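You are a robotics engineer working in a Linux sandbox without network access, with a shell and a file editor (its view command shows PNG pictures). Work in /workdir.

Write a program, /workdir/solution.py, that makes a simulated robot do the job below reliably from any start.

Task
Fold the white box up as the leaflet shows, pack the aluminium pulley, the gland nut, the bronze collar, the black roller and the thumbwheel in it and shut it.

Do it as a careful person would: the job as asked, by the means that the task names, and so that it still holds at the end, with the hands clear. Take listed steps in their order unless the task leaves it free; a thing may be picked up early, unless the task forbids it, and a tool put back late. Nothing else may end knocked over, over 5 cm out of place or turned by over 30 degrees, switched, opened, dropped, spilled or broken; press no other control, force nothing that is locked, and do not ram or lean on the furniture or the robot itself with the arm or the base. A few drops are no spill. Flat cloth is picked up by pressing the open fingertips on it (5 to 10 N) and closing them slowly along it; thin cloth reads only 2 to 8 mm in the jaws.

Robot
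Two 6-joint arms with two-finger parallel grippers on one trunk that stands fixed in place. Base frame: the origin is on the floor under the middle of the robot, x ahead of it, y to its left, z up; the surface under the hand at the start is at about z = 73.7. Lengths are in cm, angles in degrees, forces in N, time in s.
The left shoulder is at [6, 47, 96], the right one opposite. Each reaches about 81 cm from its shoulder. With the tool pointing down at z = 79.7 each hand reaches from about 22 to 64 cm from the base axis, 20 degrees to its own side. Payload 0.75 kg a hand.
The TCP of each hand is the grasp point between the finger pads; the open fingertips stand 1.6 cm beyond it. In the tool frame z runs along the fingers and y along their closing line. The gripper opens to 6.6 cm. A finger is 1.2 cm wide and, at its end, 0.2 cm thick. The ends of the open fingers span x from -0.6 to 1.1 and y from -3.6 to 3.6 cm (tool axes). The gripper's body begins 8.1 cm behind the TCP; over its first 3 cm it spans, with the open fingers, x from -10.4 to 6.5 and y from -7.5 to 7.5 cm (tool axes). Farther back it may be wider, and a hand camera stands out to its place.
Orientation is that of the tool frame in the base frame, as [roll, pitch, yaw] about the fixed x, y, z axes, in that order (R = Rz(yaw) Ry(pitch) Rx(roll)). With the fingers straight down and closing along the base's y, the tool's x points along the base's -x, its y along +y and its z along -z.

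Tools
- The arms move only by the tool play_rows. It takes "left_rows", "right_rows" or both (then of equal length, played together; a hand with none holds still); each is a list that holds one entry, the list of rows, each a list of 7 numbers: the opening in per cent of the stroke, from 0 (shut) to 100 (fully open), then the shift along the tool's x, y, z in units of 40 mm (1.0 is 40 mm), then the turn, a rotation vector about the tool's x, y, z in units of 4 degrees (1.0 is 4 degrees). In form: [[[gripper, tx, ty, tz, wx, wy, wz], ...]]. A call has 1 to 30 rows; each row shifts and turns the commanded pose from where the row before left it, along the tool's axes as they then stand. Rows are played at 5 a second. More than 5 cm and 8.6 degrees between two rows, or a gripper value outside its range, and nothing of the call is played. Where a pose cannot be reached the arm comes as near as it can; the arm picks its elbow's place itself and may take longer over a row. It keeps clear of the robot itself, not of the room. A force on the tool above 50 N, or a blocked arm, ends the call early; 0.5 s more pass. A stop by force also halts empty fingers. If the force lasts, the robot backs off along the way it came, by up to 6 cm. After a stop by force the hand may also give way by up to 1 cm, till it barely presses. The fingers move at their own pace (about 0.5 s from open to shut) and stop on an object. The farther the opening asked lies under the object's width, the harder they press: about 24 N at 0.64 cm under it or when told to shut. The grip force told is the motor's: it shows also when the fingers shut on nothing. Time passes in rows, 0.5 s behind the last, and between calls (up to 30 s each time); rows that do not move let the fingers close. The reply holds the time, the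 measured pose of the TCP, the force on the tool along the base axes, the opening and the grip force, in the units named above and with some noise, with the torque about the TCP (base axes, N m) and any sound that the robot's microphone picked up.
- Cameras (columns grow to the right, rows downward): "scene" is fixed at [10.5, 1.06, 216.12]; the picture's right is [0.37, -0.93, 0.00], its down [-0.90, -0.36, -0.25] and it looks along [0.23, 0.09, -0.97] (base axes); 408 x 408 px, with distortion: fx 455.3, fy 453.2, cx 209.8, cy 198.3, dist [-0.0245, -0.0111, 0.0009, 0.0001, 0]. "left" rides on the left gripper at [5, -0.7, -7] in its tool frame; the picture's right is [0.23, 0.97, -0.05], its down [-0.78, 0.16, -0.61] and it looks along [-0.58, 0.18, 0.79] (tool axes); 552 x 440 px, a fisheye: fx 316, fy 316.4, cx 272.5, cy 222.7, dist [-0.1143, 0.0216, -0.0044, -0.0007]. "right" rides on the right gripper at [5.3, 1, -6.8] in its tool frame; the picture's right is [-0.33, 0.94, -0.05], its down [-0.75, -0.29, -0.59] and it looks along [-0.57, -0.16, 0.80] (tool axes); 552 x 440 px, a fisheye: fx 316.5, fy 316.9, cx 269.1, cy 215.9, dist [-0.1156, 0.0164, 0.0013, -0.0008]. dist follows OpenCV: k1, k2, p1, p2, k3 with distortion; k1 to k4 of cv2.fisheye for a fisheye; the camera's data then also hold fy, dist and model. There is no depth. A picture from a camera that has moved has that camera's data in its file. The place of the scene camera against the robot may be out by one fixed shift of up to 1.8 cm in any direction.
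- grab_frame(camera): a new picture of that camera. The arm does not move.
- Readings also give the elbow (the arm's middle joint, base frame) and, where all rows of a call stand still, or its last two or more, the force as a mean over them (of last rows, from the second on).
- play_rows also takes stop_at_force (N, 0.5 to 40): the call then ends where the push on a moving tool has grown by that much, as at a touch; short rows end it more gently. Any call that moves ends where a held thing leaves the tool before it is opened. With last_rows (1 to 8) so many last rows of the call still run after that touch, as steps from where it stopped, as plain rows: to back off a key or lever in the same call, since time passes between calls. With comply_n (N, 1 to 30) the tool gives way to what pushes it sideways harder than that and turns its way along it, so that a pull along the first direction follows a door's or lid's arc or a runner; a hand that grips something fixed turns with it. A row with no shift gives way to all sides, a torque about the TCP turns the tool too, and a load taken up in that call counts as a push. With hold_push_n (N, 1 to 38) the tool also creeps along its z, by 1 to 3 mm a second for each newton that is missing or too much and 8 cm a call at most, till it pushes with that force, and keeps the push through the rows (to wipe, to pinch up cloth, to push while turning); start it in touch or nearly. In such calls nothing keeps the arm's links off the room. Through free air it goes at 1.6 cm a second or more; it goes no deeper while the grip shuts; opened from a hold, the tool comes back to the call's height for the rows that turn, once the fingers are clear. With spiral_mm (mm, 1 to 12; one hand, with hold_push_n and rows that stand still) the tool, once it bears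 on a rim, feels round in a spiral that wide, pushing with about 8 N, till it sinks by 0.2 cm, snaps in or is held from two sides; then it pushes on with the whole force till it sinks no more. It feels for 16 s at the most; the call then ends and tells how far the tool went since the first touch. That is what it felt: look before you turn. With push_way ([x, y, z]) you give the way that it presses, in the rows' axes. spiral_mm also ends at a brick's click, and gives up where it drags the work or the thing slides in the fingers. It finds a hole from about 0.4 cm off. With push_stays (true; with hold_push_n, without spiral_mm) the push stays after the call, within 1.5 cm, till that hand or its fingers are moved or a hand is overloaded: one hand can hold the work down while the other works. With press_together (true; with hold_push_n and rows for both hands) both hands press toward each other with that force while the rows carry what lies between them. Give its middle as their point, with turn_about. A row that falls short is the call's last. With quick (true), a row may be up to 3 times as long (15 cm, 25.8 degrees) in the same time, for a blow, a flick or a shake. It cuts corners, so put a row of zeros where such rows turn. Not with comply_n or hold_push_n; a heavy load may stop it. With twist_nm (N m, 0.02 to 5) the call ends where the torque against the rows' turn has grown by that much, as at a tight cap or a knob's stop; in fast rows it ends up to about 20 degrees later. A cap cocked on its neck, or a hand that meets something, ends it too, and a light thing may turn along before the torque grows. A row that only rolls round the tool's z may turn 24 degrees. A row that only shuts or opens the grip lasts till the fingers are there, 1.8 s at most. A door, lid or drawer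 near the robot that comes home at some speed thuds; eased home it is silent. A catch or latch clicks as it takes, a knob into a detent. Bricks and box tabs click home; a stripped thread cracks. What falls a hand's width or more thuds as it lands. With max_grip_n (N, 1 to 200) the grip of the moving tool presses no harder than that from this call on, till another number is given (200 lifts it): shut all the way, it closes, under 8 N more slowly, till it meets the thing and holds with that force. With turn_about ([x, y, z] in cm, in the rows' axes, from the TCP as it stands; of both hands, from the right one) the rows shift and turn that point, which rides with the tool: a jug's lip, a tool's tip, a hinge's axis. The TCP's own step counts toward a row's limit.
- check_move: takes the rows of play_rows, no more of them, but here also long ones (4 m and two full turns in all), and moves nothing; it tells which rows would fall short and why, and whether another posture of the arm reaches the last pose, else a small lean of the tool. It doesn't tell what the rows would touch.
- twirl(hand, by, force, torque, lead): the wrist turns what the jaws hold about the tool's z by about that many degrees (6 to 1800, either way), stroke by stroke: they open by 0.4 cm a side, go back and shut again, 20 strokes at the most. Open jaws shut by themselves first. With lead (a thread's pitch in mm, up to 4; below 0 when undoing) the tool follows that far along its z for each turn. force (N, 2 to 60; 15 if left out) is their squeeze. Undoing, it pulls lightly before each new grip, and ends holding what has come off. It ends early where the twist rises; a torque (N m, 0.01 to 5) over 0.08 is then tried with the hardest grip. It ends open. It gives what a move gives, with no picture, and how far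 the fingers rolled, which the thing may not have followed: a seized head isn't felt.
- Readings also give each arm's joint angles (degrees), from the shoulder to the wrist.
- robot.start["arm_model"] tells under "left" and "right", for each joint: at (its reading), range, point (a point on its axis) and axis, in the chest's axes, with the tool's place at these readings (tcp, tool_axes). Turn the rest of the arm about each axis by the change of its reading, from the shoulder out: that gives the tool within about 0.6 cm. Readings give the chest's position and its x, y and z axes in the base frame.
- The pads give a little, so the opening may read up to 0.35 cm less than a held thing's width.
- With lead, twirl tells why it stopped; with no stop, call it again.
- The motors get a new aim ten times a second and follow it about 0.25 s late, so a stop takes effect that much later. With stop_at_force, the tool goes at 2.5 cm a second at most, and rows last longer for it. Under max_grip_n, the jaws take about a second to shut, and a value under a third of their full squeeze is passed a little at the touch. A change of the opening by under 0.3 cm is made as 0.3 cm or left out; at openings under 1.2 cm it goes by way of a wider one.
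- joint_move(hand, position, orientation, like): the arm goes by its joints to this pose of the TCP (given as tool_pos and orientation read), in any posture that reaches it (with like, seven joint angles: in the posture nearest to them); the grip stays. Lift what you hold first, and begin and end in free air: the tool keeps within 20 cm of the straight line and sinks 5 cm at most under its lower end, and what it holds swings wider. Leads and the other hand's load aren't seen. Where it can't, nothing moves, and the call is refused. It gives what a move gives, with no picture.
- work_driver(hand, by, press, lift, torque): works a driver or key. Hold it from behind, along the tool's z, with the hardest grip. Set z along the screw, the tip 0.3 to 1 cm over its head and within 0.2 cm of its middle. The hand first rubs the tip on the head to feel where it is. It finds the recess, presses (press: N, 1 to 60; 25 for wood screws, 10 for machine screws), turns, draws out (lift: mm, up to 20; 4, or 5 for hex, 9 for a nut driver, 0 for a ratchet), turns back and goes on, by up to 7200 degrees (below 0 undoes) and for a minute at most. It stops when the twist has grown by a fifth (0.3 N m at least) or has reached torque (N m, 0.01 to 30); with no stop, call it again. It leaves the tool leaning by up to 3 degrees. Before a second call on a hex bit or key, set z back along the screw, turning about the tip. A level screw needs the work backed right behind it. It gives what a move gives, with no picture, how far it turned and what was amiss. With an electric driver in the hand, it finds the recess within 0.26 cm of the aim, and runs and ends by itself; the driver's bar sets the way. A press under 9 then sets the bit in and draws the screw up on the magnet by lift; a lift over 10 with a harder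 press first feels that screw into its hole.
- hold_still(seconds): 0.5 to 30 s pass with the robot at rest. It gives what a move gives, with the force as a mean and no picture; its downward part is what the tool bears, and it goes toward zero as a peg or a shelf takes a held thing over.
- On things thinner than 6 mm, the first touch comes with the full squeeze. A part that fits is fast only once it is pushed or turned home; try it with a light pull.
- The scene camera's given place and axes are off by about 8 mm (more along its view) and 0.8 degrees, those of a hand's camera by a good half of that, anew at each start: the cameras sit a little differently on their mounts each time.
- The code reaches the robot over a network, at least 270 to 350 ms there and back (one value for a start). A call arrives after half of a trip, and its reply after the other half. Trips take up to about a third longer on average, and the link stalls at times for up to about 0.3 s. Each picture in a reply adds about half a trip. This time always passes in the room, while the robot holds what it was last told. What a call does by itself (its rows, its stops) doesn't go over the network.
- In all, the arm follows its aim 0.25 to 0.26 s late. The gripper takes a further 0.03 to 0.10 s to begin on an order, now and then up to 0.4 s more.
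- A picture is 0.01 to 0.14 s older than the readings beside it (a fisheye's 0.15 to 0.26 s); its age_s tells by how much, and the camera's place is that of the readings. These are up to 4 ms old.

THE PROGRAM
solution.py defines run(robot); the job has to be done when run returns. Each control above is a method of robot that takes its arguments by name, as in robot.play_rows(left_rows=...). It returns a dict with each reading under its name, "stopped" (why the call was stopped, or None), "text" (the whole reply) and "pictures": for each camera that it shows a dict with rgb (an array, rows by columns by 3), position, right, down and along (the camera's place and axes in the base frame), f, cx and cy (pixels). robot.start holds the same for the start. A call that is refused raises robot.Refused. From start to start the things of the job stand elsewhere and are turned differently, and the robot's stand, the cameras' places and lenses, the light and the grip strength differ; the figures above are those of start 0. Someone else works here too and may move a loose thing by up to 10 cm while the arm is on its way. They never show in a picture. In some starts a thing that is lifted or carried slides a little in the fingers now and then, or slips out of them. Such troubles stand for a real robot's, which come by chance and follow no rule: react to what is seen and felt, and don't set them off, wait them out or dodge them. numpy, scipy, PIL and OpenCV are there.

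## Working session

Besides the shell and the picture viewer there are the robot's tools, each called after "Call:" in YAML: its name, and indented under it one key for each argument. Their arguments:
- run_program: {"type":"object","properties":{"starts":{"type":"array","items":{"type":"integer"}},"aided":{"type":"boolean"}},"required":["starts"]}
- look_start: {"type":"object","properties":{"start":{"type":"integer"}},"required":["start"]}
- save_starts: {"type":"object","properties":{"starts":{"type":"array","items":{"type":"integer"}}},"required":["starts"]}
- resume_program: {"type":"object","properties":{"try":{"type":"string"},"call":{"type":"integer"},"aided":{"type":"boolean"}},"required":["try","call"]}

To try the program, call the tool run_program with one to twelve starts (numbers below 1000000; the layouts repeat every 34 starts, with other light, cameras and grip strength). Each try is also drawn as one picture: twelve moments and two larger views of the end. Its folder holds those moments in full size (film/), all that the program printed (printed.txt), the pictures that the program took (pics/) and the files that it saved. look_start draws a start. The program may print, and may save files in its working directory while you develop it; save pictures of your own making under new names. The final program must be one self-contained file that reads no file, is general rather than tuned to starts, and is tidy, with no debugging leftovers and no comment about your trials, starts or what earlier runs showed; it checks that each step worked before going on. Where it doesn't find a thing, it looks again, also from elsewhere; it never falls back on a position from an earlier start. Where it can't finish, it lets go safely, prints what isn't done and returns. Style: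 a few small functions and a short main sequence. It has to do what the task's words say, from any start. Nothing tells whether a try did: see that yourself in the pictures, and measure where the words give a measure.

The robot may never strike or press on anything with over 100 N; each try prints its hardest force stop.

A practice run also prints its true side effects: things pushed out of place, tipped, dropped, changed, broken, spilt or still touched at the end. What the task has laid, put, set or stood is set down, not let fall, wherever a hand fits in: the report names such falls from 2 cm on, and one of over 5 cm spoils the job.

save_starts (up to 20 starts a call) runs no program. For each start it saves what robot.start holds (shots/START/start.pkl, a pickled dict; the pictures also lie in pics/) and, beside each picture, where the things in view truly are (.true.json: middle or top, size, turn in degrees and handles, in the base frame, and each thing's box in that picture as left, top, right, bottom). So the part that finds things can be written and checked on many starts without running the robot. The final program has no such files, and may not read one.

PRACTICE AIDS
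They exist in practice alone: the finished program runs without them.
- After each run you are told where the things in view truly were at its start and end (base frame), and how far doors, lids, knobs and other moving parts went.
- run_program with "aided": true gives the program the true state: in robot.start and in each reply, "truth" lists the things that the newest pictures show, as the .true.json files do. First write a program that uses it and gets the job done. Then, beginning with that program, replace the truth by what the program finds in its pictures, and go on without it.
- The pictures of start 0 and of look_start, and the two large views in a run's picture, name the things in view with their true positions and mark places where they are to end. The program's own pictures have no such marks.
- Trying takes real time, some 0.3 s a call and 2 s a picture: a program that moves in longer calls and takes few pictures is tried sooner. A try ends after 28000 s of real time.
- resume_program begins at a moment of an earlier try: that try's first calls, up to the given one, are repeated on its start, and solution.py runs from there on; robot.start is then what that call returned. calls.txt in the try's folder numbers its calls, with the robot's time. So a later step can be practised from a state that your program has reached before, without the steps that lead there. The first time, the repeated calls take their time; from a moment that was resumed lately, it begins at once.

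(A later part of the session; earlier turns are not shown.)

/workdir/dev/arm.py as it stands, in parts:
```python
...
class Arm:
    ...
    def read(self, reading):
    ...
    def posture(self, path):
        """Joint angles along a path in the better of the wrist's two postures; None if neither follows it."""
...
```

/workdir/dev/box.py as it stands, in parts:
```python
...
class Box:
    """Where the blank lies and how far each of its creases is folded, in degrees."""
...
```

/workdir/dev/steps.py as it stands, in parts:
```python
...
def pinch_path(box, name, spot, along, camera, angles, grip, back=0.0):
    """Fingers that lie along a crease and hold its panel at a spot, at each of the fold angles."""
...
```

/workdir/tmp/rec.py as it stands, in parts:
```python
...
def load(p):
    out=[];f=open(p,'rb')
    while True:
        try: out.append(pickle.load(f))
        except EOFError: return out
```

```bash
cd /workdir && ls && ls dev runs tmp && cat mk.sh && cat dev/arm.py
```

```text
dev
last.sh
mk.sh
pics
runs
shots
solution.py
start0
tmp
dev:
arm.py
base0.py
box.py
cam.py
devlog.py
dry.py
e1.py
e10.py
e2.py
e2lib.py
e3.py
e4.py
e5.py
e6.py
e7.py
e8.py
e9.py
flat.py
kin.py
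p0.py
steps.py
x0.py

runs:
002_start1
004_start0
005_start0
005_start10
005_start2
006_start10
007_start10
008_start10
009_start10
010_start10
011_start10
012_start10
013_start10
014_start10
015_start10
016_start10
017_start10

tmp:
L.py
a.png
fits.pkl
geom.py
id.py
id2.py
k.py
log.txt
m0.png
m1.png
m2.png
m3.png
mount.pkl
probe.txt
rec.pkl
rec.py
survey.py
t.py
t2.py
t3.py
t4.py
t5.py
t6.py
t7.py
top.py
#!/bin/bash
cd /workdir; cat dev/arm.py dev/box.py dev/devlog.py dev/x0.py "$@" > solution.py && rm -f tmp/log.txt tmp/rec.pkl && python dev/dry.py
import cv2
import numpy as np
from scipy.spatial.transform import Rotation as Rot

X, Y, Z = np.eye(3)
SIDE = {'left': 1.0, 'right': -1.0}
UPPER_ARM, FOREARM, WRIST_TO_TCP = np.array([5.955, 0.0, 30.0]), 30.0, 19.97
TIP = np.array([0.27, 0.0, 1.58])
TOOL_AXES = np.array([[0, 0, 1.0], [0, 1, 0], [-1, 0, 0]])
JOINT_RANGE = np.radians([[-170, 170], [-100, 67], [6, 174], [-170, 170], [-101, 122], [-171, 171]])
STIFFNESS = np.array([80.0, 350, 280, 65, 120, 20])
FRICTION = np.radians([0.25, 0.2, 0.45, 0.08, 0.15, 0.3])
LOAD_FRICTION = np.radians([0, 0.072, 0, 0, 0, 0])


def unit(v):
    return np.asarray(v, float) / np.linalg.norm(v)


def turn(axis, angle):
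    """Rotation matrix about a unit axis by an angle in radians."""
    k = np.array([[0, -axis[2], axis[1]], [axis[2], 0, -axis[0]], [-axis[1], axis[0], 0]])
    return np.eye(3) + np.sin(angle) * k + (1 - np.cos(angle)) * k @ k


def rotvec(R):
    return Rot.from_matrix(R).as_rotvec()


def rotmat(v):
    return Rot.from_rotvec(v).as_matrix()


def frame(z, x):
    """Tool orientation with the fingers along z and the camera's side toward x."""
    z = unit(z)
    x = unit(x - z * np.dot(x, z))
    return np.column_stack([x, np.cross(z, x), z])


def chain(hand, q):
    """Joint axes, points on them, fingertip position and tool orientation."""
    s = -SIDE[hand]
    waist = turn(Z, s * q[0])
    shoulder = np.array([6, 47 * SIDE[hand], 96])
    elbow = shoulder + waist @ turn(Y, q[1]) @ UPPER_ARM
    fore = waist @ turn(Y, q[1] + q[2] - np.pi / 2) @ turn(X, s * q[3])
    wrist = elbow + fore[:, 0] * FOREARM
    R = fore @ turn(Y, q[4]) @ turn(X, s * q[5]) @ TOOL_AXES
    axes = np.array([s * Z, waist[:, 1], waist[:, 1], s * fore[:, 0], fore[:, 1], s * R[:, 2]])
    return axes, np.array([shoulder, shoulder, elbow, wrist, wrist, wrist]), wrist + R @ (WRIST_TO_TCP * Z + TIP), R


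def solve_joints(hand, tip, R, near):
    """Joint angles nearest to `near` that put the fingertips at a pose; None if out of reach."""
    s = -SIDE[hand]
    w = tip - R @ (WRIST_TO_TCP * Z + TIP) - [6, 47 * SIDE[hand], 96]
    d, upper, bend = np.linalg.norm(w), np.linalg.norm(UPPER_ARM), np.arctan2(UPPER_ARM[0], UPPER_ARM[2])
    if not 8 < d < upper + FOREARM - 0.3:
        return None
    lift = np.arccos((upper ** 2 + d ** 2 - FOREARM ** 2) / (2 * upper * d))
    elbow = np.pi - np.arccos((upper ** 2 + FOREARM ** 2 - d ** 2) / (2 * upper * FOREARM))
    arm = [s * np.arctan2(w[1], w[0]), np.arccos(w[2] / d) - lift - bend, elbow + bend]
    M = (turn(Z, s * arm[0]) @ turn(Y, arm[1] + arm[2] - np.pi / 2)).T @ R @ TOOL_AXES.T
    both = [np.array(arm + [s * np.arctan2(f * M[1, 0], -f * M[2, 0]), f * np.arccos(np.clip(M[0, 0], -1, 1)),
                            s * np.arctan2(f * M[0, 1], f * M[0, 2])]) for f in (1, -1)]
    return min(both, key=lambda q: abs(q[3] - near[3]))


def gravity_torque(hand, q):
    axes, points, tip, R = chain(hand, q)
    shoulder, elbow, wrist = points[1:4]
    torque = np.zeros(6)
    for joints, mass, place in ((2, 0.79, 0.31 * shoulder + 0.69 * elbow), (3, 0.73, 0.38 * elbow + 0.62 * wrist),
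                                (6, 0.72, tip + R @ [-1.9, 0, -12.0])):
        torque[:joints] += np.sum(axes * np.cross(place - points, -0.0981 * mass * Z), axis=1)[:joints]
    return torque


class Arm:
    """One arm: its readings, its commanded pose and its calibration."""

    def __init__(self, hand, reading):
        self.hand, self.offset, self.shift = hand, np.zeros(6), np.zeros(3)
        self.lean, self.push, self.grip = np.zeros(6), np.zeros(3), 100.0
        self.read(reading)
        self.command = chain(hand, self.q)[2:]
        self.aim = self.q.copy()
        self.goal = self.pose()

    def read(self, reading):
        h = self.hand
        q = np.radians(np.delete(reading[h + '_joint angles'], 2))
        seen = Rot.from_euler('xyz', reading[h + '_orientation'], degrees=True).as_matrix()
        axes, points, tip, R = chain(h, q)
        A = np.vstack([np.cross(axes, tip - points).T * 0.06, axes.T, np.eye(6)])
        b = np.r_[(reading[h + '_tool_pos'] + seen @ TIP - tip) * 0.06, rotvec(seen @ R.T), np.zeros(6)]
        self.q = q + np.linalg.lstsq(A, b, rcond=None)[0]
        self.width, self.force = reading[h + '_width'], np.array(reading[h + '_ft_force'])

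    def pose(self):
        tip, R = chain(self.hand, self.q + self.offset)[2:]
        return tip + self.shift, R

    def joints_for(self, tip, R, near):
        q = solve_joints(self.hand, tip - self.shift, R, near)
        if q is None or np.any(q - self.offset < JOINT_RANGE[:, 0]) or np.any(q - self.offset > JOINT_RANGE[:, 1]):
            raise Stuck(f'the {self.hand} hand cannot reach {np.round(tip, 1)}')
        return q - self.offset

    def posture(self, path):
        """Joint angles along a path in the better of the wrist's two postures; None if neither follows it."""
        found = []
        for roll in (-np.pi / 2, np.pi / 2):
            track = [np.full(6, roll)]
            try:
                for to in path:
                    track.append(self.joints_for(to['tip'], to['R'], track[-1]))
            except Stuck:
                continue
            track = np.array(track[1:])
            if np.all(np.abs(np.diff(track, axis=0)) < 1.5):
                found.append(track)
        return min(found, key=lambda track: np.abs(track[:, [3, 5]]).max(), default=None)

    def give(self, way):
        """How far the tips yield along a direction, in cm for each newton."""
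        axes, points, tip, _ = chain(self.hand, self.q)
        return np.sum((np.cross(axes, tip - points) @ way) ** 2 / STIFFNESS) / 100

    def rows_to(self, tip, R, grip, push):
        """Rows that bring the true fingertips to a pose, allowing for sag, friction and a wanted push."""
        q = self.joints_for(tip, R, self.aim)
        self.lean = np.clip(self.lean + (q - self.aim) / np.radians(0.06), -1, 1)
        self.aim, self.goal, self.grip, self.push = q, (tip, R), grip, push
        axes, points = chain(self.hand, q)[:2]
        weight = gravity_torque(self.hand, q)
        q = q + (np.cross(axes, tip - points) @ push / 100 - weight) / STIFFNESS
        q = q + self.lean * (FRICTION + LOAD_FRICTION * np.abs(weight))
        (p0, R0), (p1, R1) = self.command, chain(self.hand, q)[2:]
        self.command = p1, R1
        shift, spin = p1 - R1 @ TIP - p0 + R0 @ TIP, rotvec(R0.T @ R1)
        n = int(max(np.linalg.norm(shift) / 4.8, np.linalg.norm(spin) / np.radians(8.4))) + 1
        return [[float(v) for v in (grip, *(shift @ R0 @ rotmat(spin * i / n) / n / 4), *(np.degrees(spin) / n / 4))]
                for i in range(n)]


class Stuck(Exception):
    """A step cannot be carried out."""


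class Hands:
    def __init__(self, robot):
        self.robot = robot
        self.arm = {h: Arm(h, robot.start) for h in SIDE}
        self.reply = robot.start

    def take(self, reply):
        self.reply = reply
        for arm in self.arm.values():
            arm.read(reply)
        dev_reply(self, reply)

    def go(self, hand, path):
        """Swing by the joints through free air to the start of a path."""
        arm = self.arm[hand]
        track = arm.posture(path)
        if track is None:
            raise Stuck(f'the {hand} hand cannot follow its path from {np.round(path[0]["tip"], 1)}')
        q = track[0] - gravity_torque(hand, track[0]) / STIFFNESS
        tip, R = chain(hand, q)[2:]
        reply = self.robot.joint_move(hand=hand, position=(tip - R @ TIP).tolist(),
                                      orientation=Rot.from_matrix(R).as_euler('xyz', degrees=True).tolist(),
                                      like=np.insert(np.degrees(q), 2, 0).tolist())
        arm.lean = np.sign(track[0] - arm.aim)
        arm.command, arm.aim, arm.goal, arm.push = (tip, R), track[0], (path[0]['tip'], path[0]['R']), 0 * Z
        self.take(reply)

    def park(self, hand):
        self.go(hand, [dict(tip=np.array([30, 46 * SIDE[hand], 100.0]), R=frame(-Z, -X))])

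    def play(self, paths, step=2.5, wait=0, **options):
        """Run each hand through its waypoints (dicts of tip, R, grip, push), both hands in step."""
        rows = {h: [] for h in paths}
        for points in zip(*paths.values()):
            legs, n = {}, 1
            for h, to in zip(paths, points):
                arm = self.arm[h]
                p, R = arm.goal
                shift, spin = to.get('tip', p) - p, rotvec(R.T @ to.get('R', R))
                legs[h] = p, shift, R, spin, to.get('grip', arm.grip), arm.push, to.get('push', arm.push) - arm.push
                n = max(n, np.linalg.norm(shift) / step, np.linalg.norm(spin) / np.radians(7), np.linalg.norm(legs[h][-1]) / 4)
            for t in np.linspace(0, 1, int(np.ceil(n)) + 1)[1:]:
                for h, (p, shift, R, spin, grip, push, more) in legs.items():
                    rows[h] += self.arm[h].rows_to(p + t * shift, R @ rotmat(t * spin), grip, push + t * more)
                for h in rows:
                    rows[h] += [[rows[h][-1][0]] + [0.0] * 6] * (max(map(len, rows.values())) - len(rows[h]))
        for h in rows:
            rows[h] += [[rows[h][-1][0]] + [0.0] * 6] * wait
        for i in range(0, max(map(len, rows.values())), 30):
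            self.take(self.robot.play_rows(**{h + '_rows': [rows[h][i:i + 30]] for h in rows}, **options))

    def move(self, hand, step=2.5, wait=0, **to):
        self.play({hand: [to]}, step, wait)

    def error(self, hand):
        return self.arm[hand].pose()[0] - self.arm[hand].goal[0]
```

```bash
cd /workdir && cat dev/box.py dev/devlog.py dev/x0.py dev/steps.py dev/e10.py dev/dry.py
```

```text
def mirrored(half):
    return half + [(-x, y) for x, y in half[::-1]]


# The blank in cm from the middle of its floor, x away from the robot and y toward the lid.
# Each panel: its parent, a point on its crease, the way from the crease outward, its outline.
PANELS = {
    'floor': (None, None, None, mirrored([(10.15, -8.15), (10.15, 8.15)])),
    'front wall': ('floor', (0, -8.15), -Y, mirrored([(10.3, -13.25), (10.3, -8.15)])),
    'wall top': ('front wall', (0, -13.25), -Y, mirrored([(10.0, -13.93), (10.0, -13.25)])),
    'inner wall': ('wall top', (0, -13.93), -Y, mirrored(
        [(4.0, -18.85), (4.1, -19.1), (7.3, -19.1), (7.4, -18.85), (9.7, -18.85), (9.95, -13.93)])),
    'back wall': ('floor', (0, 8.15), Y, mirrored([(10.15, 8.15), (10.15, 13.26)])),
    'lid': ('back wall', (0, 13.26), Y, mirrored([(9.8, 13.26), (9.8, 28.58)])),
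    'flap': ('lid', (0, 28.58), Y, mirrored([(9.2, 28.58), (8.2, 32.8)])),
}
for name, s in (('near', -1), ('far', 1)):
    PANELS[name + ' side'] = ('floor', (10.15 * s, 0), s * X, [
        (s * x, y) for x, y in [(10.15, -7.83), (15.27, -7.83), (15.27, 7.83), (10.15, 7.83)]])
    PANELS[name + ' front ear'] = (name + ' side', (12.7 * s, -7.83), -Y, [
        (s * x, y) for x, y in [(10.4, -13.7), (14.1, -13.7), (15.1, -11.9), (15.1, -7.83), (10.4, -7.83)]])
    PANELS[name + ' back ear'] = (name + ' side', (12.7 * s, 7.83), Y, [
        (s * x, y) for x, y in [(10.4, 7.83), (15.1, 7.83), (15.1, 11.8), (14.1, 13.55), (10.4, 13.55)]])
    PANELS[name + ' wing'] = ('lid', (9.7 * s, 22.3), s * X, [
        (s * x, y) for x, y in [(9.7, 13.7), (11.5, 14.6), (13, 16.2), (14.1, 18.3), (14.1, 26.3), (9.7, 27.8)]])
HALF_CARD = 0.15


class Box:
    """Where the blank lies and how far each of its creases is folded, in degrees."""

    def __init__(self, middle, yaw):
        self.middle, self.yaw = np.array(middle, float), yaw
        self.way = 1.0 if np.cos(yaw) > 0 else -1.0
        self.lid_hand, self.front_hand = list(SIDE)[::int(self.way)]
        self.fold = {name: 0.0 for name in PANELS}

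    def axes(self):
        return turn(Z, self.yaw) * [self.way, 1, 1]

    def at(self, point):
        return self.middle + np.asarray(point) @ self.axes().T

    def folded(self, name, flat, **fold):
        """Points of a panel, given as they lie in the flat blank, in the floor's axes."""
        parent, crease, out, _ = PANELS[name]
        if parent is None:
            return np.asarray(flat, float)
        crease, angle = np.array([*crease, 0]), np.radians(fold.get(name, self.fold[name]))
        return self.folded(parent, crease + (flat - crease) @ turn((out[1], -out[0], 0), angle).T, **fold)

import pickle
np.set_printoptions(precision=2, suppress=True, linewidth=220)
SHORT = {'left side': 'Ls', 'right side': 'Rs', 'left front ear': 'Lfe', 'right front ear': 'Rfe', 'left back ear': 'Lbe', 'right back ear': 'Rbe', 'front wall': 'F', 'wall top': 'T', 'inner wall': 'I', 'back wall': 'B', 'lid': 'Lid', 'left lid wing': 'Lw', 'right lid wing': 'Rw', 'lid flap': 'Fl'}
TRUTH = {}
NCALL = [0]
def log(*a):
    with open('log.txt', 'a') as f: print(*a, file=f)
DEV = {}
PIV = {'Ls': (-10.15, 0), 'Rs': (10.15, 0), 'F': (0, -8.15), 'B': (0, 8.15)}
def truth(reply):
    P, yaws, b = [], [], None
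    for t in reply.get('truth') or []:
        n = t['name']
        if n == 'white box': b = t; P.append((0, 0, *t['centre'][:2])); yaws.append(t['yaw'])
        elif n[10:] in SHORT:
            k = SHORT[n[10:]]; TRUTH[k] = t['now']
            if k in PIV: P.append((*PIV[k], *t['pivot'][:2]))
            if k == 'Lid' and abs(TRUTH.get('B', 0)) < 2: P.append((0, 13.26, *t['pivot'][:2]))
            if k == 'Fl' and abs(TRUTH.get('B', 0)) + abs(TRUTH.get('Lid', 0)) < 2: P.append((0, 28.58, *t['pivot'][:2]))
        elif 'white' not in n: DEV[n] = t
    if b:
        P = np.array(P); u = (P[:, 0] + 1j * P[:, 1]) * np.exp(1j * np.radians(b['yaw'])); v = P[:, 2] + 1j * P[:, 3]
        d = np.angle(np.sum(np.conj(u - u.mean()) * (v - v.mean())) + 33); c = v.mean() - u.mean() * np.exp(1j * d)
        TRUTH['box'] = (round(float(c.real), 1), round(float(c.imag), 1), b['centre'][2], round(float(b['yaw'] + np.degrees(d)), 1), b['tilt'])
    return ' '.join(f'{k}={v}' if k == 'box' else f'{k}={round(v)}' for k, v in TRUTH.items() )
LAST = ['']
ORIGIN = np.zeros(3)
def vec(v, d=2): return '[' + ' '.join(f'{x:.{d}f}' for x in v) + ']'
def dev_reply(H, r):
    DEV['H'] = H
    extra = [l[:130] for l in r['text'].split('\n') if not l.startswith(('left_', 'right_', 'chest', 'time_s', 'left joints', 'right joints'))]
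    t = truth(r); parts = []
    for h, a in H.arm.items():
        p = a.pose()[0]
        if np.linalg.norm(p - getattr(a, 'shown', 0)) > 0.15:
            parts.append(f"{h[0]}{vec((p-DEV['box'].middle)@DEV['box'].axes() if 'box' in DEV else p,1)} e{vec(p-a.goal[0])} F{vec(a.force,0)} w{a.width:.1f}"); a.shown = p; a.shown_goal = a.goal
    if not DEV.get('quiet') or extra or r['stopped']: log(f"{r['time_s']:.0f}", *parts, ' '.join(w for w in t.replace(', ', ',').split() if w not in LAST[0].replace(', ', ',').split()), r['stopped'] or '', *extra); LAST[0] = t
    with open('rec.pkl', 'ab') as f:
        pickle.dump(dict(t=r['time_s'], truth=dict(TRUTH), **{h: dict(q=a.q, cmd=a.command, aim=a.aim, lean=a.lean.copy(), push=a.push, pose=a.pose(), goal=a.goal, F=a.force, M=r[h + '_wrist_torque'], w=a.width, gf=r[h + '_grip_force']) for h, a in H.arm.items()}), f)

CALS={10:({'left':[-0.25, -0.22, 0.14, -1.1, -0.39, -0.03, -0.62, -0.57, -0.16],'right':[0.33, -0.2, 0.23, -0.55, -0.6, -2.32, 0.03, -0.13, -0.11]},[43.3,2.2,73.22]),
 0:({'left':[-0.21,-0.28,0.19,0.93,-0.6,0.91,-0.22,-0.05,-0.1],'right':[0.2,-0.17,0.25,-2.02,-0.99,0.01,-0.75,0.31,-0.27]},[41.6,4.1,73.8]),
 2:({'left':[-0.63,-0.28,0.5,2.66,-2.73,4.0,-0.61,0.29,0.16],'right':[-0.99,-0.37,0.29,2.04,0.4,-1.78,0,-0.01,-0.1]},[43.5,-9.0,73.6])}
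NAME={'near side':'Ls','far side':'Rs','near front ear':'Lfe','far front ear':'Rfe','near back ear':'Lbe','far back ear':'Rbe','front wall':'F','wall top':'T','inner wall':'I','back wall':'B','lid':'Lid','near wing':'Lw','far wing':'Rw','flap':'Fl'}
def begin(robot):
    H=Hands(robot)
    for h in SIDE: H.park(h)
    truth(robot.grab_frame(camera='scene'))
    cal,c=CALS[10]
    for h,a in H.arm.items(): a.offset=np.radians(cal[h][:6]); a.shift=np.array(cal[h][6:]); a.goal=a.pose()
    box=Box(c,0.0); DEV['box']=box; see(H,box,False)
    return H,box
def see(H,box,grab=True):
    if grab: log('  seen',*[w for w in truth(H.robot.grab_frame(camera='scene')).split() if not w.endswith(('=0','=-0'))])
    if DEV.get('dry'):
        return
    box.middle[:2]=TRUTH['box'][:2]; box.yaw=np.radians(TRUTH['box'][3])
    for k,v in NAME.items(): box.fold[k]=TRUTH.get(v,0)


OTHER = {'left': 'right', 'right': 'left'}
CREASE_MOMENT = 1.5


def sind(a):
    return np.sin(np.radians(a))


def cosd(a):
    return np.cos(np.radians(a))


def at_rest(angle):
    """Where a crease comes to rest after it was folded this far."""
    return max(0.0, 0.585 * (angle - 11.5))


def toward_box(box, hand):
    return -Y if hand == box.lid_hand else Y


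def waypoint(box, point, z, x, grip=100, finger=0 * X, push=0 * X):
    """Puts the lowest corner of the fingertips, or of the pad on the side `finger`, at a point of the box."""
    A = box.axes()
    R = frame(A @ z, A @ x)
    corner = -0.49 * np.clip(R[2, 0] * 5, -1, 1) * R[:, 0] + np.sign(R[:, 1] @ A @ finger) * 0.033 * grip * R[:, 1]
    return dict(tip=box.at(point) - corner, R=R, grip=grip, push=A @ push)


def hold_path(box, hand, spot, force, swivel=0.1):
    way = unit(toward_box(box, hand) + swivel * X)
    return [waypoint(box, [*spot, z], way * sind(38) - Z * cosd(38), -way, grip=50, push=-f * Z)
            for z, f in ((9, 0), (0.7, 0), (HALF_CARD, force))]


def run_path(hands, hand, path, **how):
    hands.go(hand, path)
    hands.play({hand: path}, **how)


def let_go(hands, *which, up=9):
    hands.play({h: [dict(push=0 * Z, tip=hands.arm[h].pose()[0]), dict(tip=hands.arm[h].pose()[0] + up * Z)] for h in which})


def against_holder(hands, box, hand, path):
    """One hand follows a path while the other pushes back; the box goes where the holding hand goes."""
    holder = hands.arm[OTHER[hand]]
    before = holder.pose()[0]
    hands.play({hand: path, holder.hand: [dict(push=holder.push * Z - to['push'] * [0.8, 0.8, 0]) for to in path]})
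    box.middle[:2] += (holder.pose()[0] - before)[:2]


def slide_box(hands, box, middle, yaw):
    spots = {box.lid_hand: (0, 20), box.front_hand: (0, 1)}
    for hand, spot in spots.items():
        run_path(hands, hand, hold_path(box, hand, spot, 8))
    paths = {hand: [] for hand in spots}
    for box.middle[0], box.middle[1], box.yaw in np.linspace([*box.middle[:2], box.yaw], [*middle, yaw], 8):
        for hand, spot in spots.items():
            paths[hand].append(hold_path(box, hand, spot, 8)[-1])
    hands.play(paths, step=1)
    let_go(hands, *spots)


class Arc:
    """The way of one fingertip round a crease."""

    def __init__(self, box, hand, name, along, reach, lean, tilt=0):
        self.box, self.hand, self.name, self.reach, self.lean, self.tilt = box, hand, name, reach, lean, tilt
        _, crease, self.out, outline = PANELS[name]
        self.side = toward_box(box, hand) if self.out[0] else X
        self.hinge = np.array([*crease, 0]) + along * np.abs(self.side)
        self.moment = CREASE_MOMENT * np.ptp(np.array(outline) @ self.side[:2])

    def radial(self, angle):
        return self.out * cosd(angle) + Z * sind(angle)

    def at(self, angle, beyond=0.0, up=0.0, push=0 * Z):
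        z = -cosd(self.tilt) * self.radial(90 - self.lean) + sind(self.tilt) * self.side
        point = self.hinge + (self.reach + beyond) * self.radial(angle) + up * Z
        return waypoint(self.box, point, z, -self.side, finger=self.out, push=push)

    def behind(self, angle, force=0.0):
        """The fingertip on the panel's outer face, pushing it round."""
        return self.at(angle, np.interp(angle, [0, 60], [-0.5, -1.1]), push=force * self.radial(angle + 90))


def lift_edge(hands, arc, force, top):
    """Press a pad against a flat panel's edge and carry the edge up until the crease has taken a set."""
    out, lift = arc.out, 0.8 * arc.moment / arc.reach
    against_holder(hands, arc.box, arc.hand, [
        arc.at(0, 0.9, 3), arc.at(0, 0.9, 0.3), arc.at(0, 0.8, -0.12, -4 * Z),
        arc.at(0, 0.3, -0.12, -4 * Z - 2 * out), arc.at(0, 0, -0.12, -4 * Z - force * out)])
    against_holder(hands, arc.box, arc.hand, [
        arc.at(a, 0, -0.1, lift * min(a / 10, 1) * arc.radial(a + 90) - force * arc.radial(a))
        for a in np.linspace(0, top, 10)] + [arc.at(top, 0.2), arc.at(top, 1.3), arc.at(top / 2, 1.3)])
    arc.box.fold[arc.name] = at_rest(top)


def push_round(hands, box, hand, pose, angles, force):
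    """Follow pose(angle, force) through the angles, adding force wherever the fingertip lags."""
    arm, most = hands.arm[hand], 2 * force + 6
    for i, (a, b) in enumerate(zip(angles + angles[-1:] * 4, angles[1:] + angles[-1:] * 4)):
        against_holder(hands, box, hand, [pose(t, force) for t in np.linspace(a, b, int((b - a) / 8) + 2)[1:]])
        way = pose(b, 1)['push']
        lag = (pose(b, 0)['tip'] - arm.pose()[0]) @ way
        log('   round', b, f'{force:.1f} lag {lag:.2f}')
        if i >= len(angles) - 2 and lag < 0.12:
            break
        force = np.clip(force + 0.9 * lag / arm.give(way), 0, most)
    return force


def fold_over(hands, arc, angle):
    """Get under a raised edge and fold the panel over by an angle."""
    box, low = arc.box, max(arc.box.fold[arc.name] - 75 / arc.reach, 15 / arc.reach)
    hands.play({arc.hand: [arc.at(low, 1.3), arc.behind(low)]})
    force = push_round(hands, box, arc.hand, arc.behind, list(np.linspace(low, angle, 6)), arc.moment / (arc.reach - 1))
    rest = box.fold[arc.name] = at_rest(angle)
    back = rest - 60 / arc.reach
    against_holder(hands, box, arc.hand, [arc.behind(a, force * max(0, a - rest) / (angle - rest))
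                                          for a in np.linspace(angle, back, 9)] + [arc.at(back, 1.5), arc.at(back, 1.5, 4)])


def pinch_path(box, name, spot, along, camera, angles, grip, back=0.0):
    """Fingers that lie along a crease and hold its panel at a spot, at each of the fold angles."""
    path = []
    for angle in angles:
        flat = np.array([*spot, 0]) - back * along + np.array([0 * X, along, camera * PANELS[name][2]])
        p, z, x = box.at(box.folded(name, flat, **{name: angle}))
        path.append(dict(tip=p, R=frame(z - p, x - p), grip=grip, push=0 * Z))
    return path


def pinch_fold(hands, box, hand, name, spot, along, camera, angle):
    """Take a panel by its faces and roll it round its crease."""
    def path(angles, grip, back=0.0):
        return pinch_path(box, name, spot, along, camera, angles, grip, back)
    now, rest = box.fold[name], at_rest(angle)
    take, roll = path([now], 55, 5) + path([now], 55), path(np.linspace(now, angle, 16), 0)
    hands.go(hand, take + roll)
    hands.play({hand: take + roll[:1]}, wait=2)
    hands.play({hand: roll}, wait=1)
    hands.play({hand: path(np.linspace(angle, rest, 8), 0) + path([rest] * 3, 45) + path([rest], 45, 6)})
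    box.fold[name] = rest


def roll_pose(box, angle, force, grip=100):
    """The inner finger on the inner wall, which stands at an angle to the table: up to 90 with the front wall."""
    radial, ahead = -Y * cosd(angle) + Z * sind(angle), Y * sind(angle) + Z * cosd(angle)
    fold = {'front wall': min(angle, 90), 'wall top': np.clip(angle - 90, 0, 90), 'inner wall': max(angle - 180, 0)}
    point = box.folded('inner wall', np.array([0, -17.5, -0.2]), **fold)
    lean = np.interp(angle, [90, 190], [35, 0])
    return waypoint(box, point, Y * sind(lean) - Z * cosd(lean), -X, grip, finger=Y, push=force * ahead)


def roll_inner_wall(hands, box):
    hand, low = box.front_hand, box.fold['front wall'] - 8
    first = roll_pose(box, low, 0)
    away = box.axes() @ -Y
    run_path(hands, hand, [dict(first, tip=first['tip'] + 4 * away + 3 * Z), dict(first, tip=first['tip'] + 4 * away), first])
    push_round(hands, box, hand, lambda a, f: roll_pose(box, a, f), [low, 90], 3)
    force = push_round(hands, box, hand, lambda a, f: roll_pose(box, a, f), [90, 120, 150, 180, 205, 230], 7)
    against_holder(hands, box, hand, [roll_pose(box, a, force * f, g) for a, f, g in
                                      zip(np.linspace(230, 270, 8), np.linspace(1, 0, 8), np.linspace(70, 12, 8))])
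    hands.move(hand, grip=0, wait=4)
    hands.move(hand, grip=60, wait=3)
    let_go(hands, hand)
    box.fold.update({'front wall': 90, 'wall top': 90, 'inner wall': 90})
def look(H,box,*hs):
    for h in hs: H.park(h)
    see(H,box)
def raise_flat(H,box,arc,spot,angle,forces,top=42):
    log('==',arc.name)
    run_path(H,OTHER[arc.hand],hold_path(box,OTHER[arc.hand],spot,30)); see(H,box)
    H.go(arc.hand,[arc.at(0,1,9),arc.at(0,1)]+[arc.behind(a) for a in np.linspace(0,angle,5)]); truth(H.robot.grab_frame(camera=arc.hand))
    for f in forces:
        lift_edge(H,arc,f,top); see(H,box,False)
        if box.fold[arc.name]>10: break
    fold_over(H,arc,angle); let_go(H,OTHER[arc.hand])
def run(robot):
    H,box=begin(robot); L,F=box.lid_hand,box.front_hand
    slide_box(H,box,(38.5,-3.5),0); see(H,box)
    raise_flat(H,box,Arc(box,F,'far side',-4,5.12,12,32),(-5,-3),158,(18,22,25))
    slide_box(H,box,(42,-3.5),0); see(H,box)
    raise_flat(H,box,Arc(box,F,'near side',-3,5.12,12,32),(5,-1),158,(18,22,25))
    slide_box(H,box,(38,-1),0); see(H,box)
    for end,hand,sy in (('front',F,-1),('back',L,1)):
        H.park(hand)
        run_path(H,OTHER[hand],hold_path(box,OTHER[hand],(0,-3*sy),25))
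        for side,s in (('far',1),('near',-1)):
            log('==',side,end); see(H,box)
            pinch_fold(H,box,hand,f'{side} {end} ear',(13.5*s,11.6*sy),-s*X,-s,155); H.park(hand); see(H,box)
        let_go(H,OTHER[hand])
    raise_flat(H,box,Arc(box,F,'front wall',0,10.7,25),(0,3),80,(10,14,18),35)
    log('== roll'); run_path(H,L,hold_path(box,L,(0,4),30)); see(H,box)
    roll_inner_wall(H,box); let_go(H,L); look(H,box,L,F)
import runpy,pickle,numpy as np,os,sys
from scipy.spatial.transform import Rotation as Rot
G=runpy.run_path('/workdir/solution.py'); globals().update({k:G[k] for k in('chain','solve_joints','TIP','rotmat')})
class Dry:
    def __init__(s):
        s.start=pickle.load(open('/workdir/shots/10/start.pkl','rb')); s.q={h:np.radians(np.delete(s.start[h+'_joint angles'],2)) for h in('left','right')}; s.t=0; s.rows=0
    def rep(s):
        r=dict(s.start); r['time_s']=s.t
        for h,q in s.q.items():
            if 'H' in G['DEV'] and s.rows: q=G['DEV']['H'].arm[h].aim
            p,R=chain(h,q)[2:]; r[h+'_tool_pos']=p-R@TIP; r[h+'_orientation']=Rot.from_matrix(R).as_euler('xyz',degrees=True); r[h+'_joint angles']=np.degrees(np.insert(q,2,0))
        return r
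    def joint_move(s,hand,position,orientation,like):
        R=Rot.from_euler('xyz',orientation,degrees=True).as_matrix(); s.q[hand]=solve_joints(hand,position+R@TIP,R,np.radians(np.delete(like,2))); return s.rep()
    def play_rows(s,**k):
        for h in s.q:
            for row in k.get(h+'_rows',[[]])[0]:
                p,R=chain(h,s.q[h])[2:]; R1=R@rotmat(np.radians(row[4:])*4); q=solve_joints(h,p-R@TIP+R@row[1:4]*4+R1@TIP,R1,s.q[h])
                if np.abs(q-s.q[h]).max()>0.5: print('jump',s.t,h,np.degrees(s.q[h]).round(),np.degrees(q).round())
                s.q[h]=q
        s.t+=1; s.rows=1; r=s.rep(); s.rows=0; return r
    def grab_frame(s,camera): return s.start
    def check_move(s,**k): return s.rep()
    def hold_still(s,seconds): return s.rep()
G['TRUTH'].update({k:10 for k in G['SHORT'].values()},box=(43.3,2.2,73.2,0,0)); G['DEV']['dry']=1; os.chdir('/workdir/tmp'); d=Dry(); G['run'](d); print('ok',d.t)
```

View /workdir/start0/pics/000_scene.png

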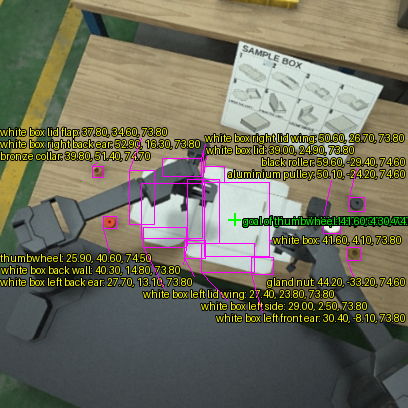

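```bash
cd /workdir && cat tmp/k.py && python - <<'E'
import json,glob
for f in sorted(glob.glob('shots/10/pics/*scene*.true.json'))[:1]:
    for t in json.load(open(f)): print(t)
E
ls runs/017_start10 runs/017_start10/film
```

```text
import pickle
for f in('arm','box','steps'): exec(open(f'/workdir/dev/{f}.py').read())
np.set_printoptions(precision=1,suppress=True,linewidth=200)
st=pickle.load(open('/workdir/shots/10/start.pkl','rb')); A={h:Arm(h,st) for h in SIDE}
time_s
things
runs/017_start10:
calls.txt
film
film.png
log.txt
pics
printed.txt
rec.pkl
solution.py

runs/017_start10/film:
00_0s.png
01_11s.png
02_27s.png
03_36s.png
04_44s.png
05_56s.png
06_68s.png
07_79s.png
08_91s.png
09_98s.png
10_114s.png
11_115s.png
```

```bash
cd /workdir && python - <<'E'
import json,glob
for f in sorted(glob.glob('shots/10/pics/*scene*.true.json'))[:1]:
    for t in json.load(open(f))['things']: print(t)
E
cat > tmp/t.py <<'E'
exec(open('/workdir/tmp/k.py').read())
for c in ((38,-1),(40,-3),(42,-3)):
  box=Box([*c,73.5],0); box.fold['far side']=box.fold['near side']=86
  for end,hand,sy in (('front','right',-1),('back','left',1)):
    for side,s in (('far',1),('near',-1)):
        for cam in (1,-1):
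            p=pinch_path(box,f'{side} {end} ear',(13.5*s,11.6*sy),-s*X,cam,np.linspace(0,155,16),0)
            tr=A[hand].posture(p)
            print(c,end,side,cam,None if tr is None else (np.degrees(tr[0]).round(),np.degrees(tr[-1]).round()))
E
python tmp/t.py
```

```text
{'name': 'white box', 'centre': [43.3, 2.2, 73.2], 'size': [20.3, 16.3, 0.3], 'yaw': 0.0, 'tilt': 0, 'foot_top_z': [73.1, 73.4], 'box': [178, 162, 236, 229]}
{'name': 'aluminium pulley', 'centre': [31.8, 33.6, 74.0], 'size': [5.0, 5.0, 1.8], 'yaw': -11.0, 'tilt': 0, 'foot_top_z': [73.1, 74.9], 'box': [93, 230, 110, 246]}
{'name': 'white box inside', 'top': [43.3, 2.4, 73.4], 'size': [17.6, 12.6], 'yaw': 0.0}
{'name': 'gland nut', 'centre': [35.7, -20.8, 74.0], 'size': [3.4, 3.9, 1.8], 'yaw': 179.0, 'tilt': 0, 'foot_top_z': [73.1, 74.9], 'box': [278, 209, 292, 222]}
{'name': 'bronze collar', 'centre': [32.6, 43.3, 74.1], 'size': [3.8, 3.8, 2.0], 'yaw': -45.0, 'tilt': 0, 'foot_top_z': [73.1, 75.1]}
{'name': 'black roller', 'centre': [51.7, -25.6, 74.0], 'size': [4.2, 4.2, 1.8], 'yaw': 5.0, 'tilt': 0, 'foot_top_z': [73.1, 74.9], 'box': [289, 157, 303, 168]}
{'name': 'thumbwheel', 'centre': [51.8, -33.1, 73.9], 'size': [3.6, 3.6, 1.7], 'yaw': -58.0, 'tilt': 0, 'foot_top_z': [73.1, 74.8], 'box': [313, 156, 326, 169]}
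{'name': 'white box left front ear', 'centre': [30.5, -8.5, 73.2], 'handles': [[31.5, -10.7, 73.2]], 'moves': 'turns', 'axis': [-1.0, 0.01, 0.0], 'pivot': [30.5, -5.5, 73.2], 'now': -0.0, 'shut_open': [90.0, 0.0], 'box': [234, 227, 255, 244]}
{'name': 'white box wall top', 'centre': [43.2, -11.4, 73.2], 'moves': 'turns', 'axis': [-1.0, 0.01, 0.0], 'pivot': [43.2, -11.1, 73.2], 'now': -0.0, 'shut_open': [90.0, 0.0], 'box': [248, 163, 255, 225]}
{'name': 'white box inner wall', 'centre': [43.2, -14.2, 73.2], 'handles': [[43.2, -16.0, 73.2]], 'moves': 'turns', 'axis': [-1.0, 0.01, 0.0], 'pivot': [43.2, -11.7, 73.2], 'now': -0.0, 'shut_open': [90.0, 0.0], 'box': [250, 163, 271, 225]}
{'name': 'white box front wall', 'centre': [43.2, -8.5, 73.2], 'moves': 'turns', 'axis': [-1.0, 0.01, 0.0], 'pivot': [43.3, -6.0, 73.2], 'now': -0.0, 'shut_open': [90.0, 0.0], 'box': [231, 161, 253, 228]}
{'name': 'white box left side', 'centre': [30.6, 2.3, 73.2], 'moves': 'turns', 'axis': [0.01, 1.0, 0.0], 'pivot': [33.2, 2.3, 73.2], 'now': 0.0, 'shut_open': [90.0, 0.0], 'box': [181, 227, 236, 246]}
{'name': 'white box left back ear', 'centre': [30.7, 13.0, 73.2], 'handles': [[31.7, 15.2, 73.2]], 'moves': 'turns', 'axis': [1.0, -0.01, 0.0], 'pivot': [30.6, 10.1, 73.2], 'now': 0.0, 'shut_open': [90.0, 0.0], 'box': [162, 230, 182, 246]}
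{'name': 'white box left lid wing', 'centre': [31.8, 23.5, 73.2], 'handles': [[30.3, 24.7, 73.2]], 'moves': 'turns', 'axis': [0.01, 1.0, 0.0], 'pivot': [33.7, 23.2, 73.2], 'now': 0.0, 'shut_open': [90.0, 0.0], 'box': [114, 229, 161, 244]}
{'name': 'white box back wall', 'centre': [43.4, 12.9, 73.2], 'moves': 'turns', 'axis': [1.0, -0.01, 0.0], 'pivot': [43.4, 10.4, 73.2], 'now': -0.0, 'shut_open': [90.0, 0.0], 'box': [162, 165, 181, 230]}
{'name': 'white box lid', 'centre': [43.4, 23.1, 73.2], 'moves': 'turns', 'axis': [1.0, -0.01, 0.0], 'pivot': [43.4, 15.5, 73.2], 'now': 0.0, 'shut_open': [90.0, 0.0], 'box': [111, 167, 163, 231]}
(38, -1) front far 1 (array([ 38.,  54.,  56.,   3.,  73., -53.]), array([ 44.,  65.,  35.,   3.,  83., 109.]))
(38, -1) front far -1 None
(38, -1) front near 1 None
(38, -1) front near -1 (array([ 59.,  27., 109.,  -5.,  42., 153.]), array([62., 37., 89., -5., 52.,  0.]))
(38, -1) back far 1 None
(38, -1) back far -1 None
(38, -1) back near 1 None
(38, -1) back near -1 (array([ 61.,  29., 105.,  -5.,  44., 154.]), array([64., 40., 83., -4., 55.,  1.]))
(40, -3) front far 1 (array([ 35.,  55.,  54.,   2.,  74., -55.]), array([ 42.,  65.,  34.,   3.,  84., 106.]))
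(40, -3) front far -1 None
(40, -3) front near 1 None
(40, -3) front near -1 (array([ 55.,  26., 111.,  -5.,  41., 149.]), array([59., 36., 91., -4., 51., -3.]))
(40, -3) back far 1 None
(40, -3) back far -1 None
(40, -3) back near 1 None
(40, -3) back near -1 (array([ 60.,  33.,  98.,  -5.,  47., 153.]), array([63., 45., 74., -4., 59., -0.]))
(42, -3) front far 1 None
(42, -3) front far -1 None
(42, -3) front near 1 None
(42, -3) front near -1 (array([ 53.,  28., 108.,  -5.,  42., 147.]), array([57., 38., 88., -4., 52., -5.]))
(42, -3) back far 1 None
(42, -3) back far -1 None
(42, -3) back near 1 None
(42, -3) back near -1 (array([ 58.,  35.,  95.,  -5.,  49., 151.]), array([61., 47., 71., -4., 61., -3.]))
```

```bash
cd /workdir && sed -i 's/,-s\*X,-s,155)/,-s*X,s,155)/; s/slide_box(H,box,(38,-1),0)/slide_box(H,box,(36.5,0),0)/' dev/e10.py && ./mk.sh dev/steps.py dev/e10.py
```

```text
ok 78
```

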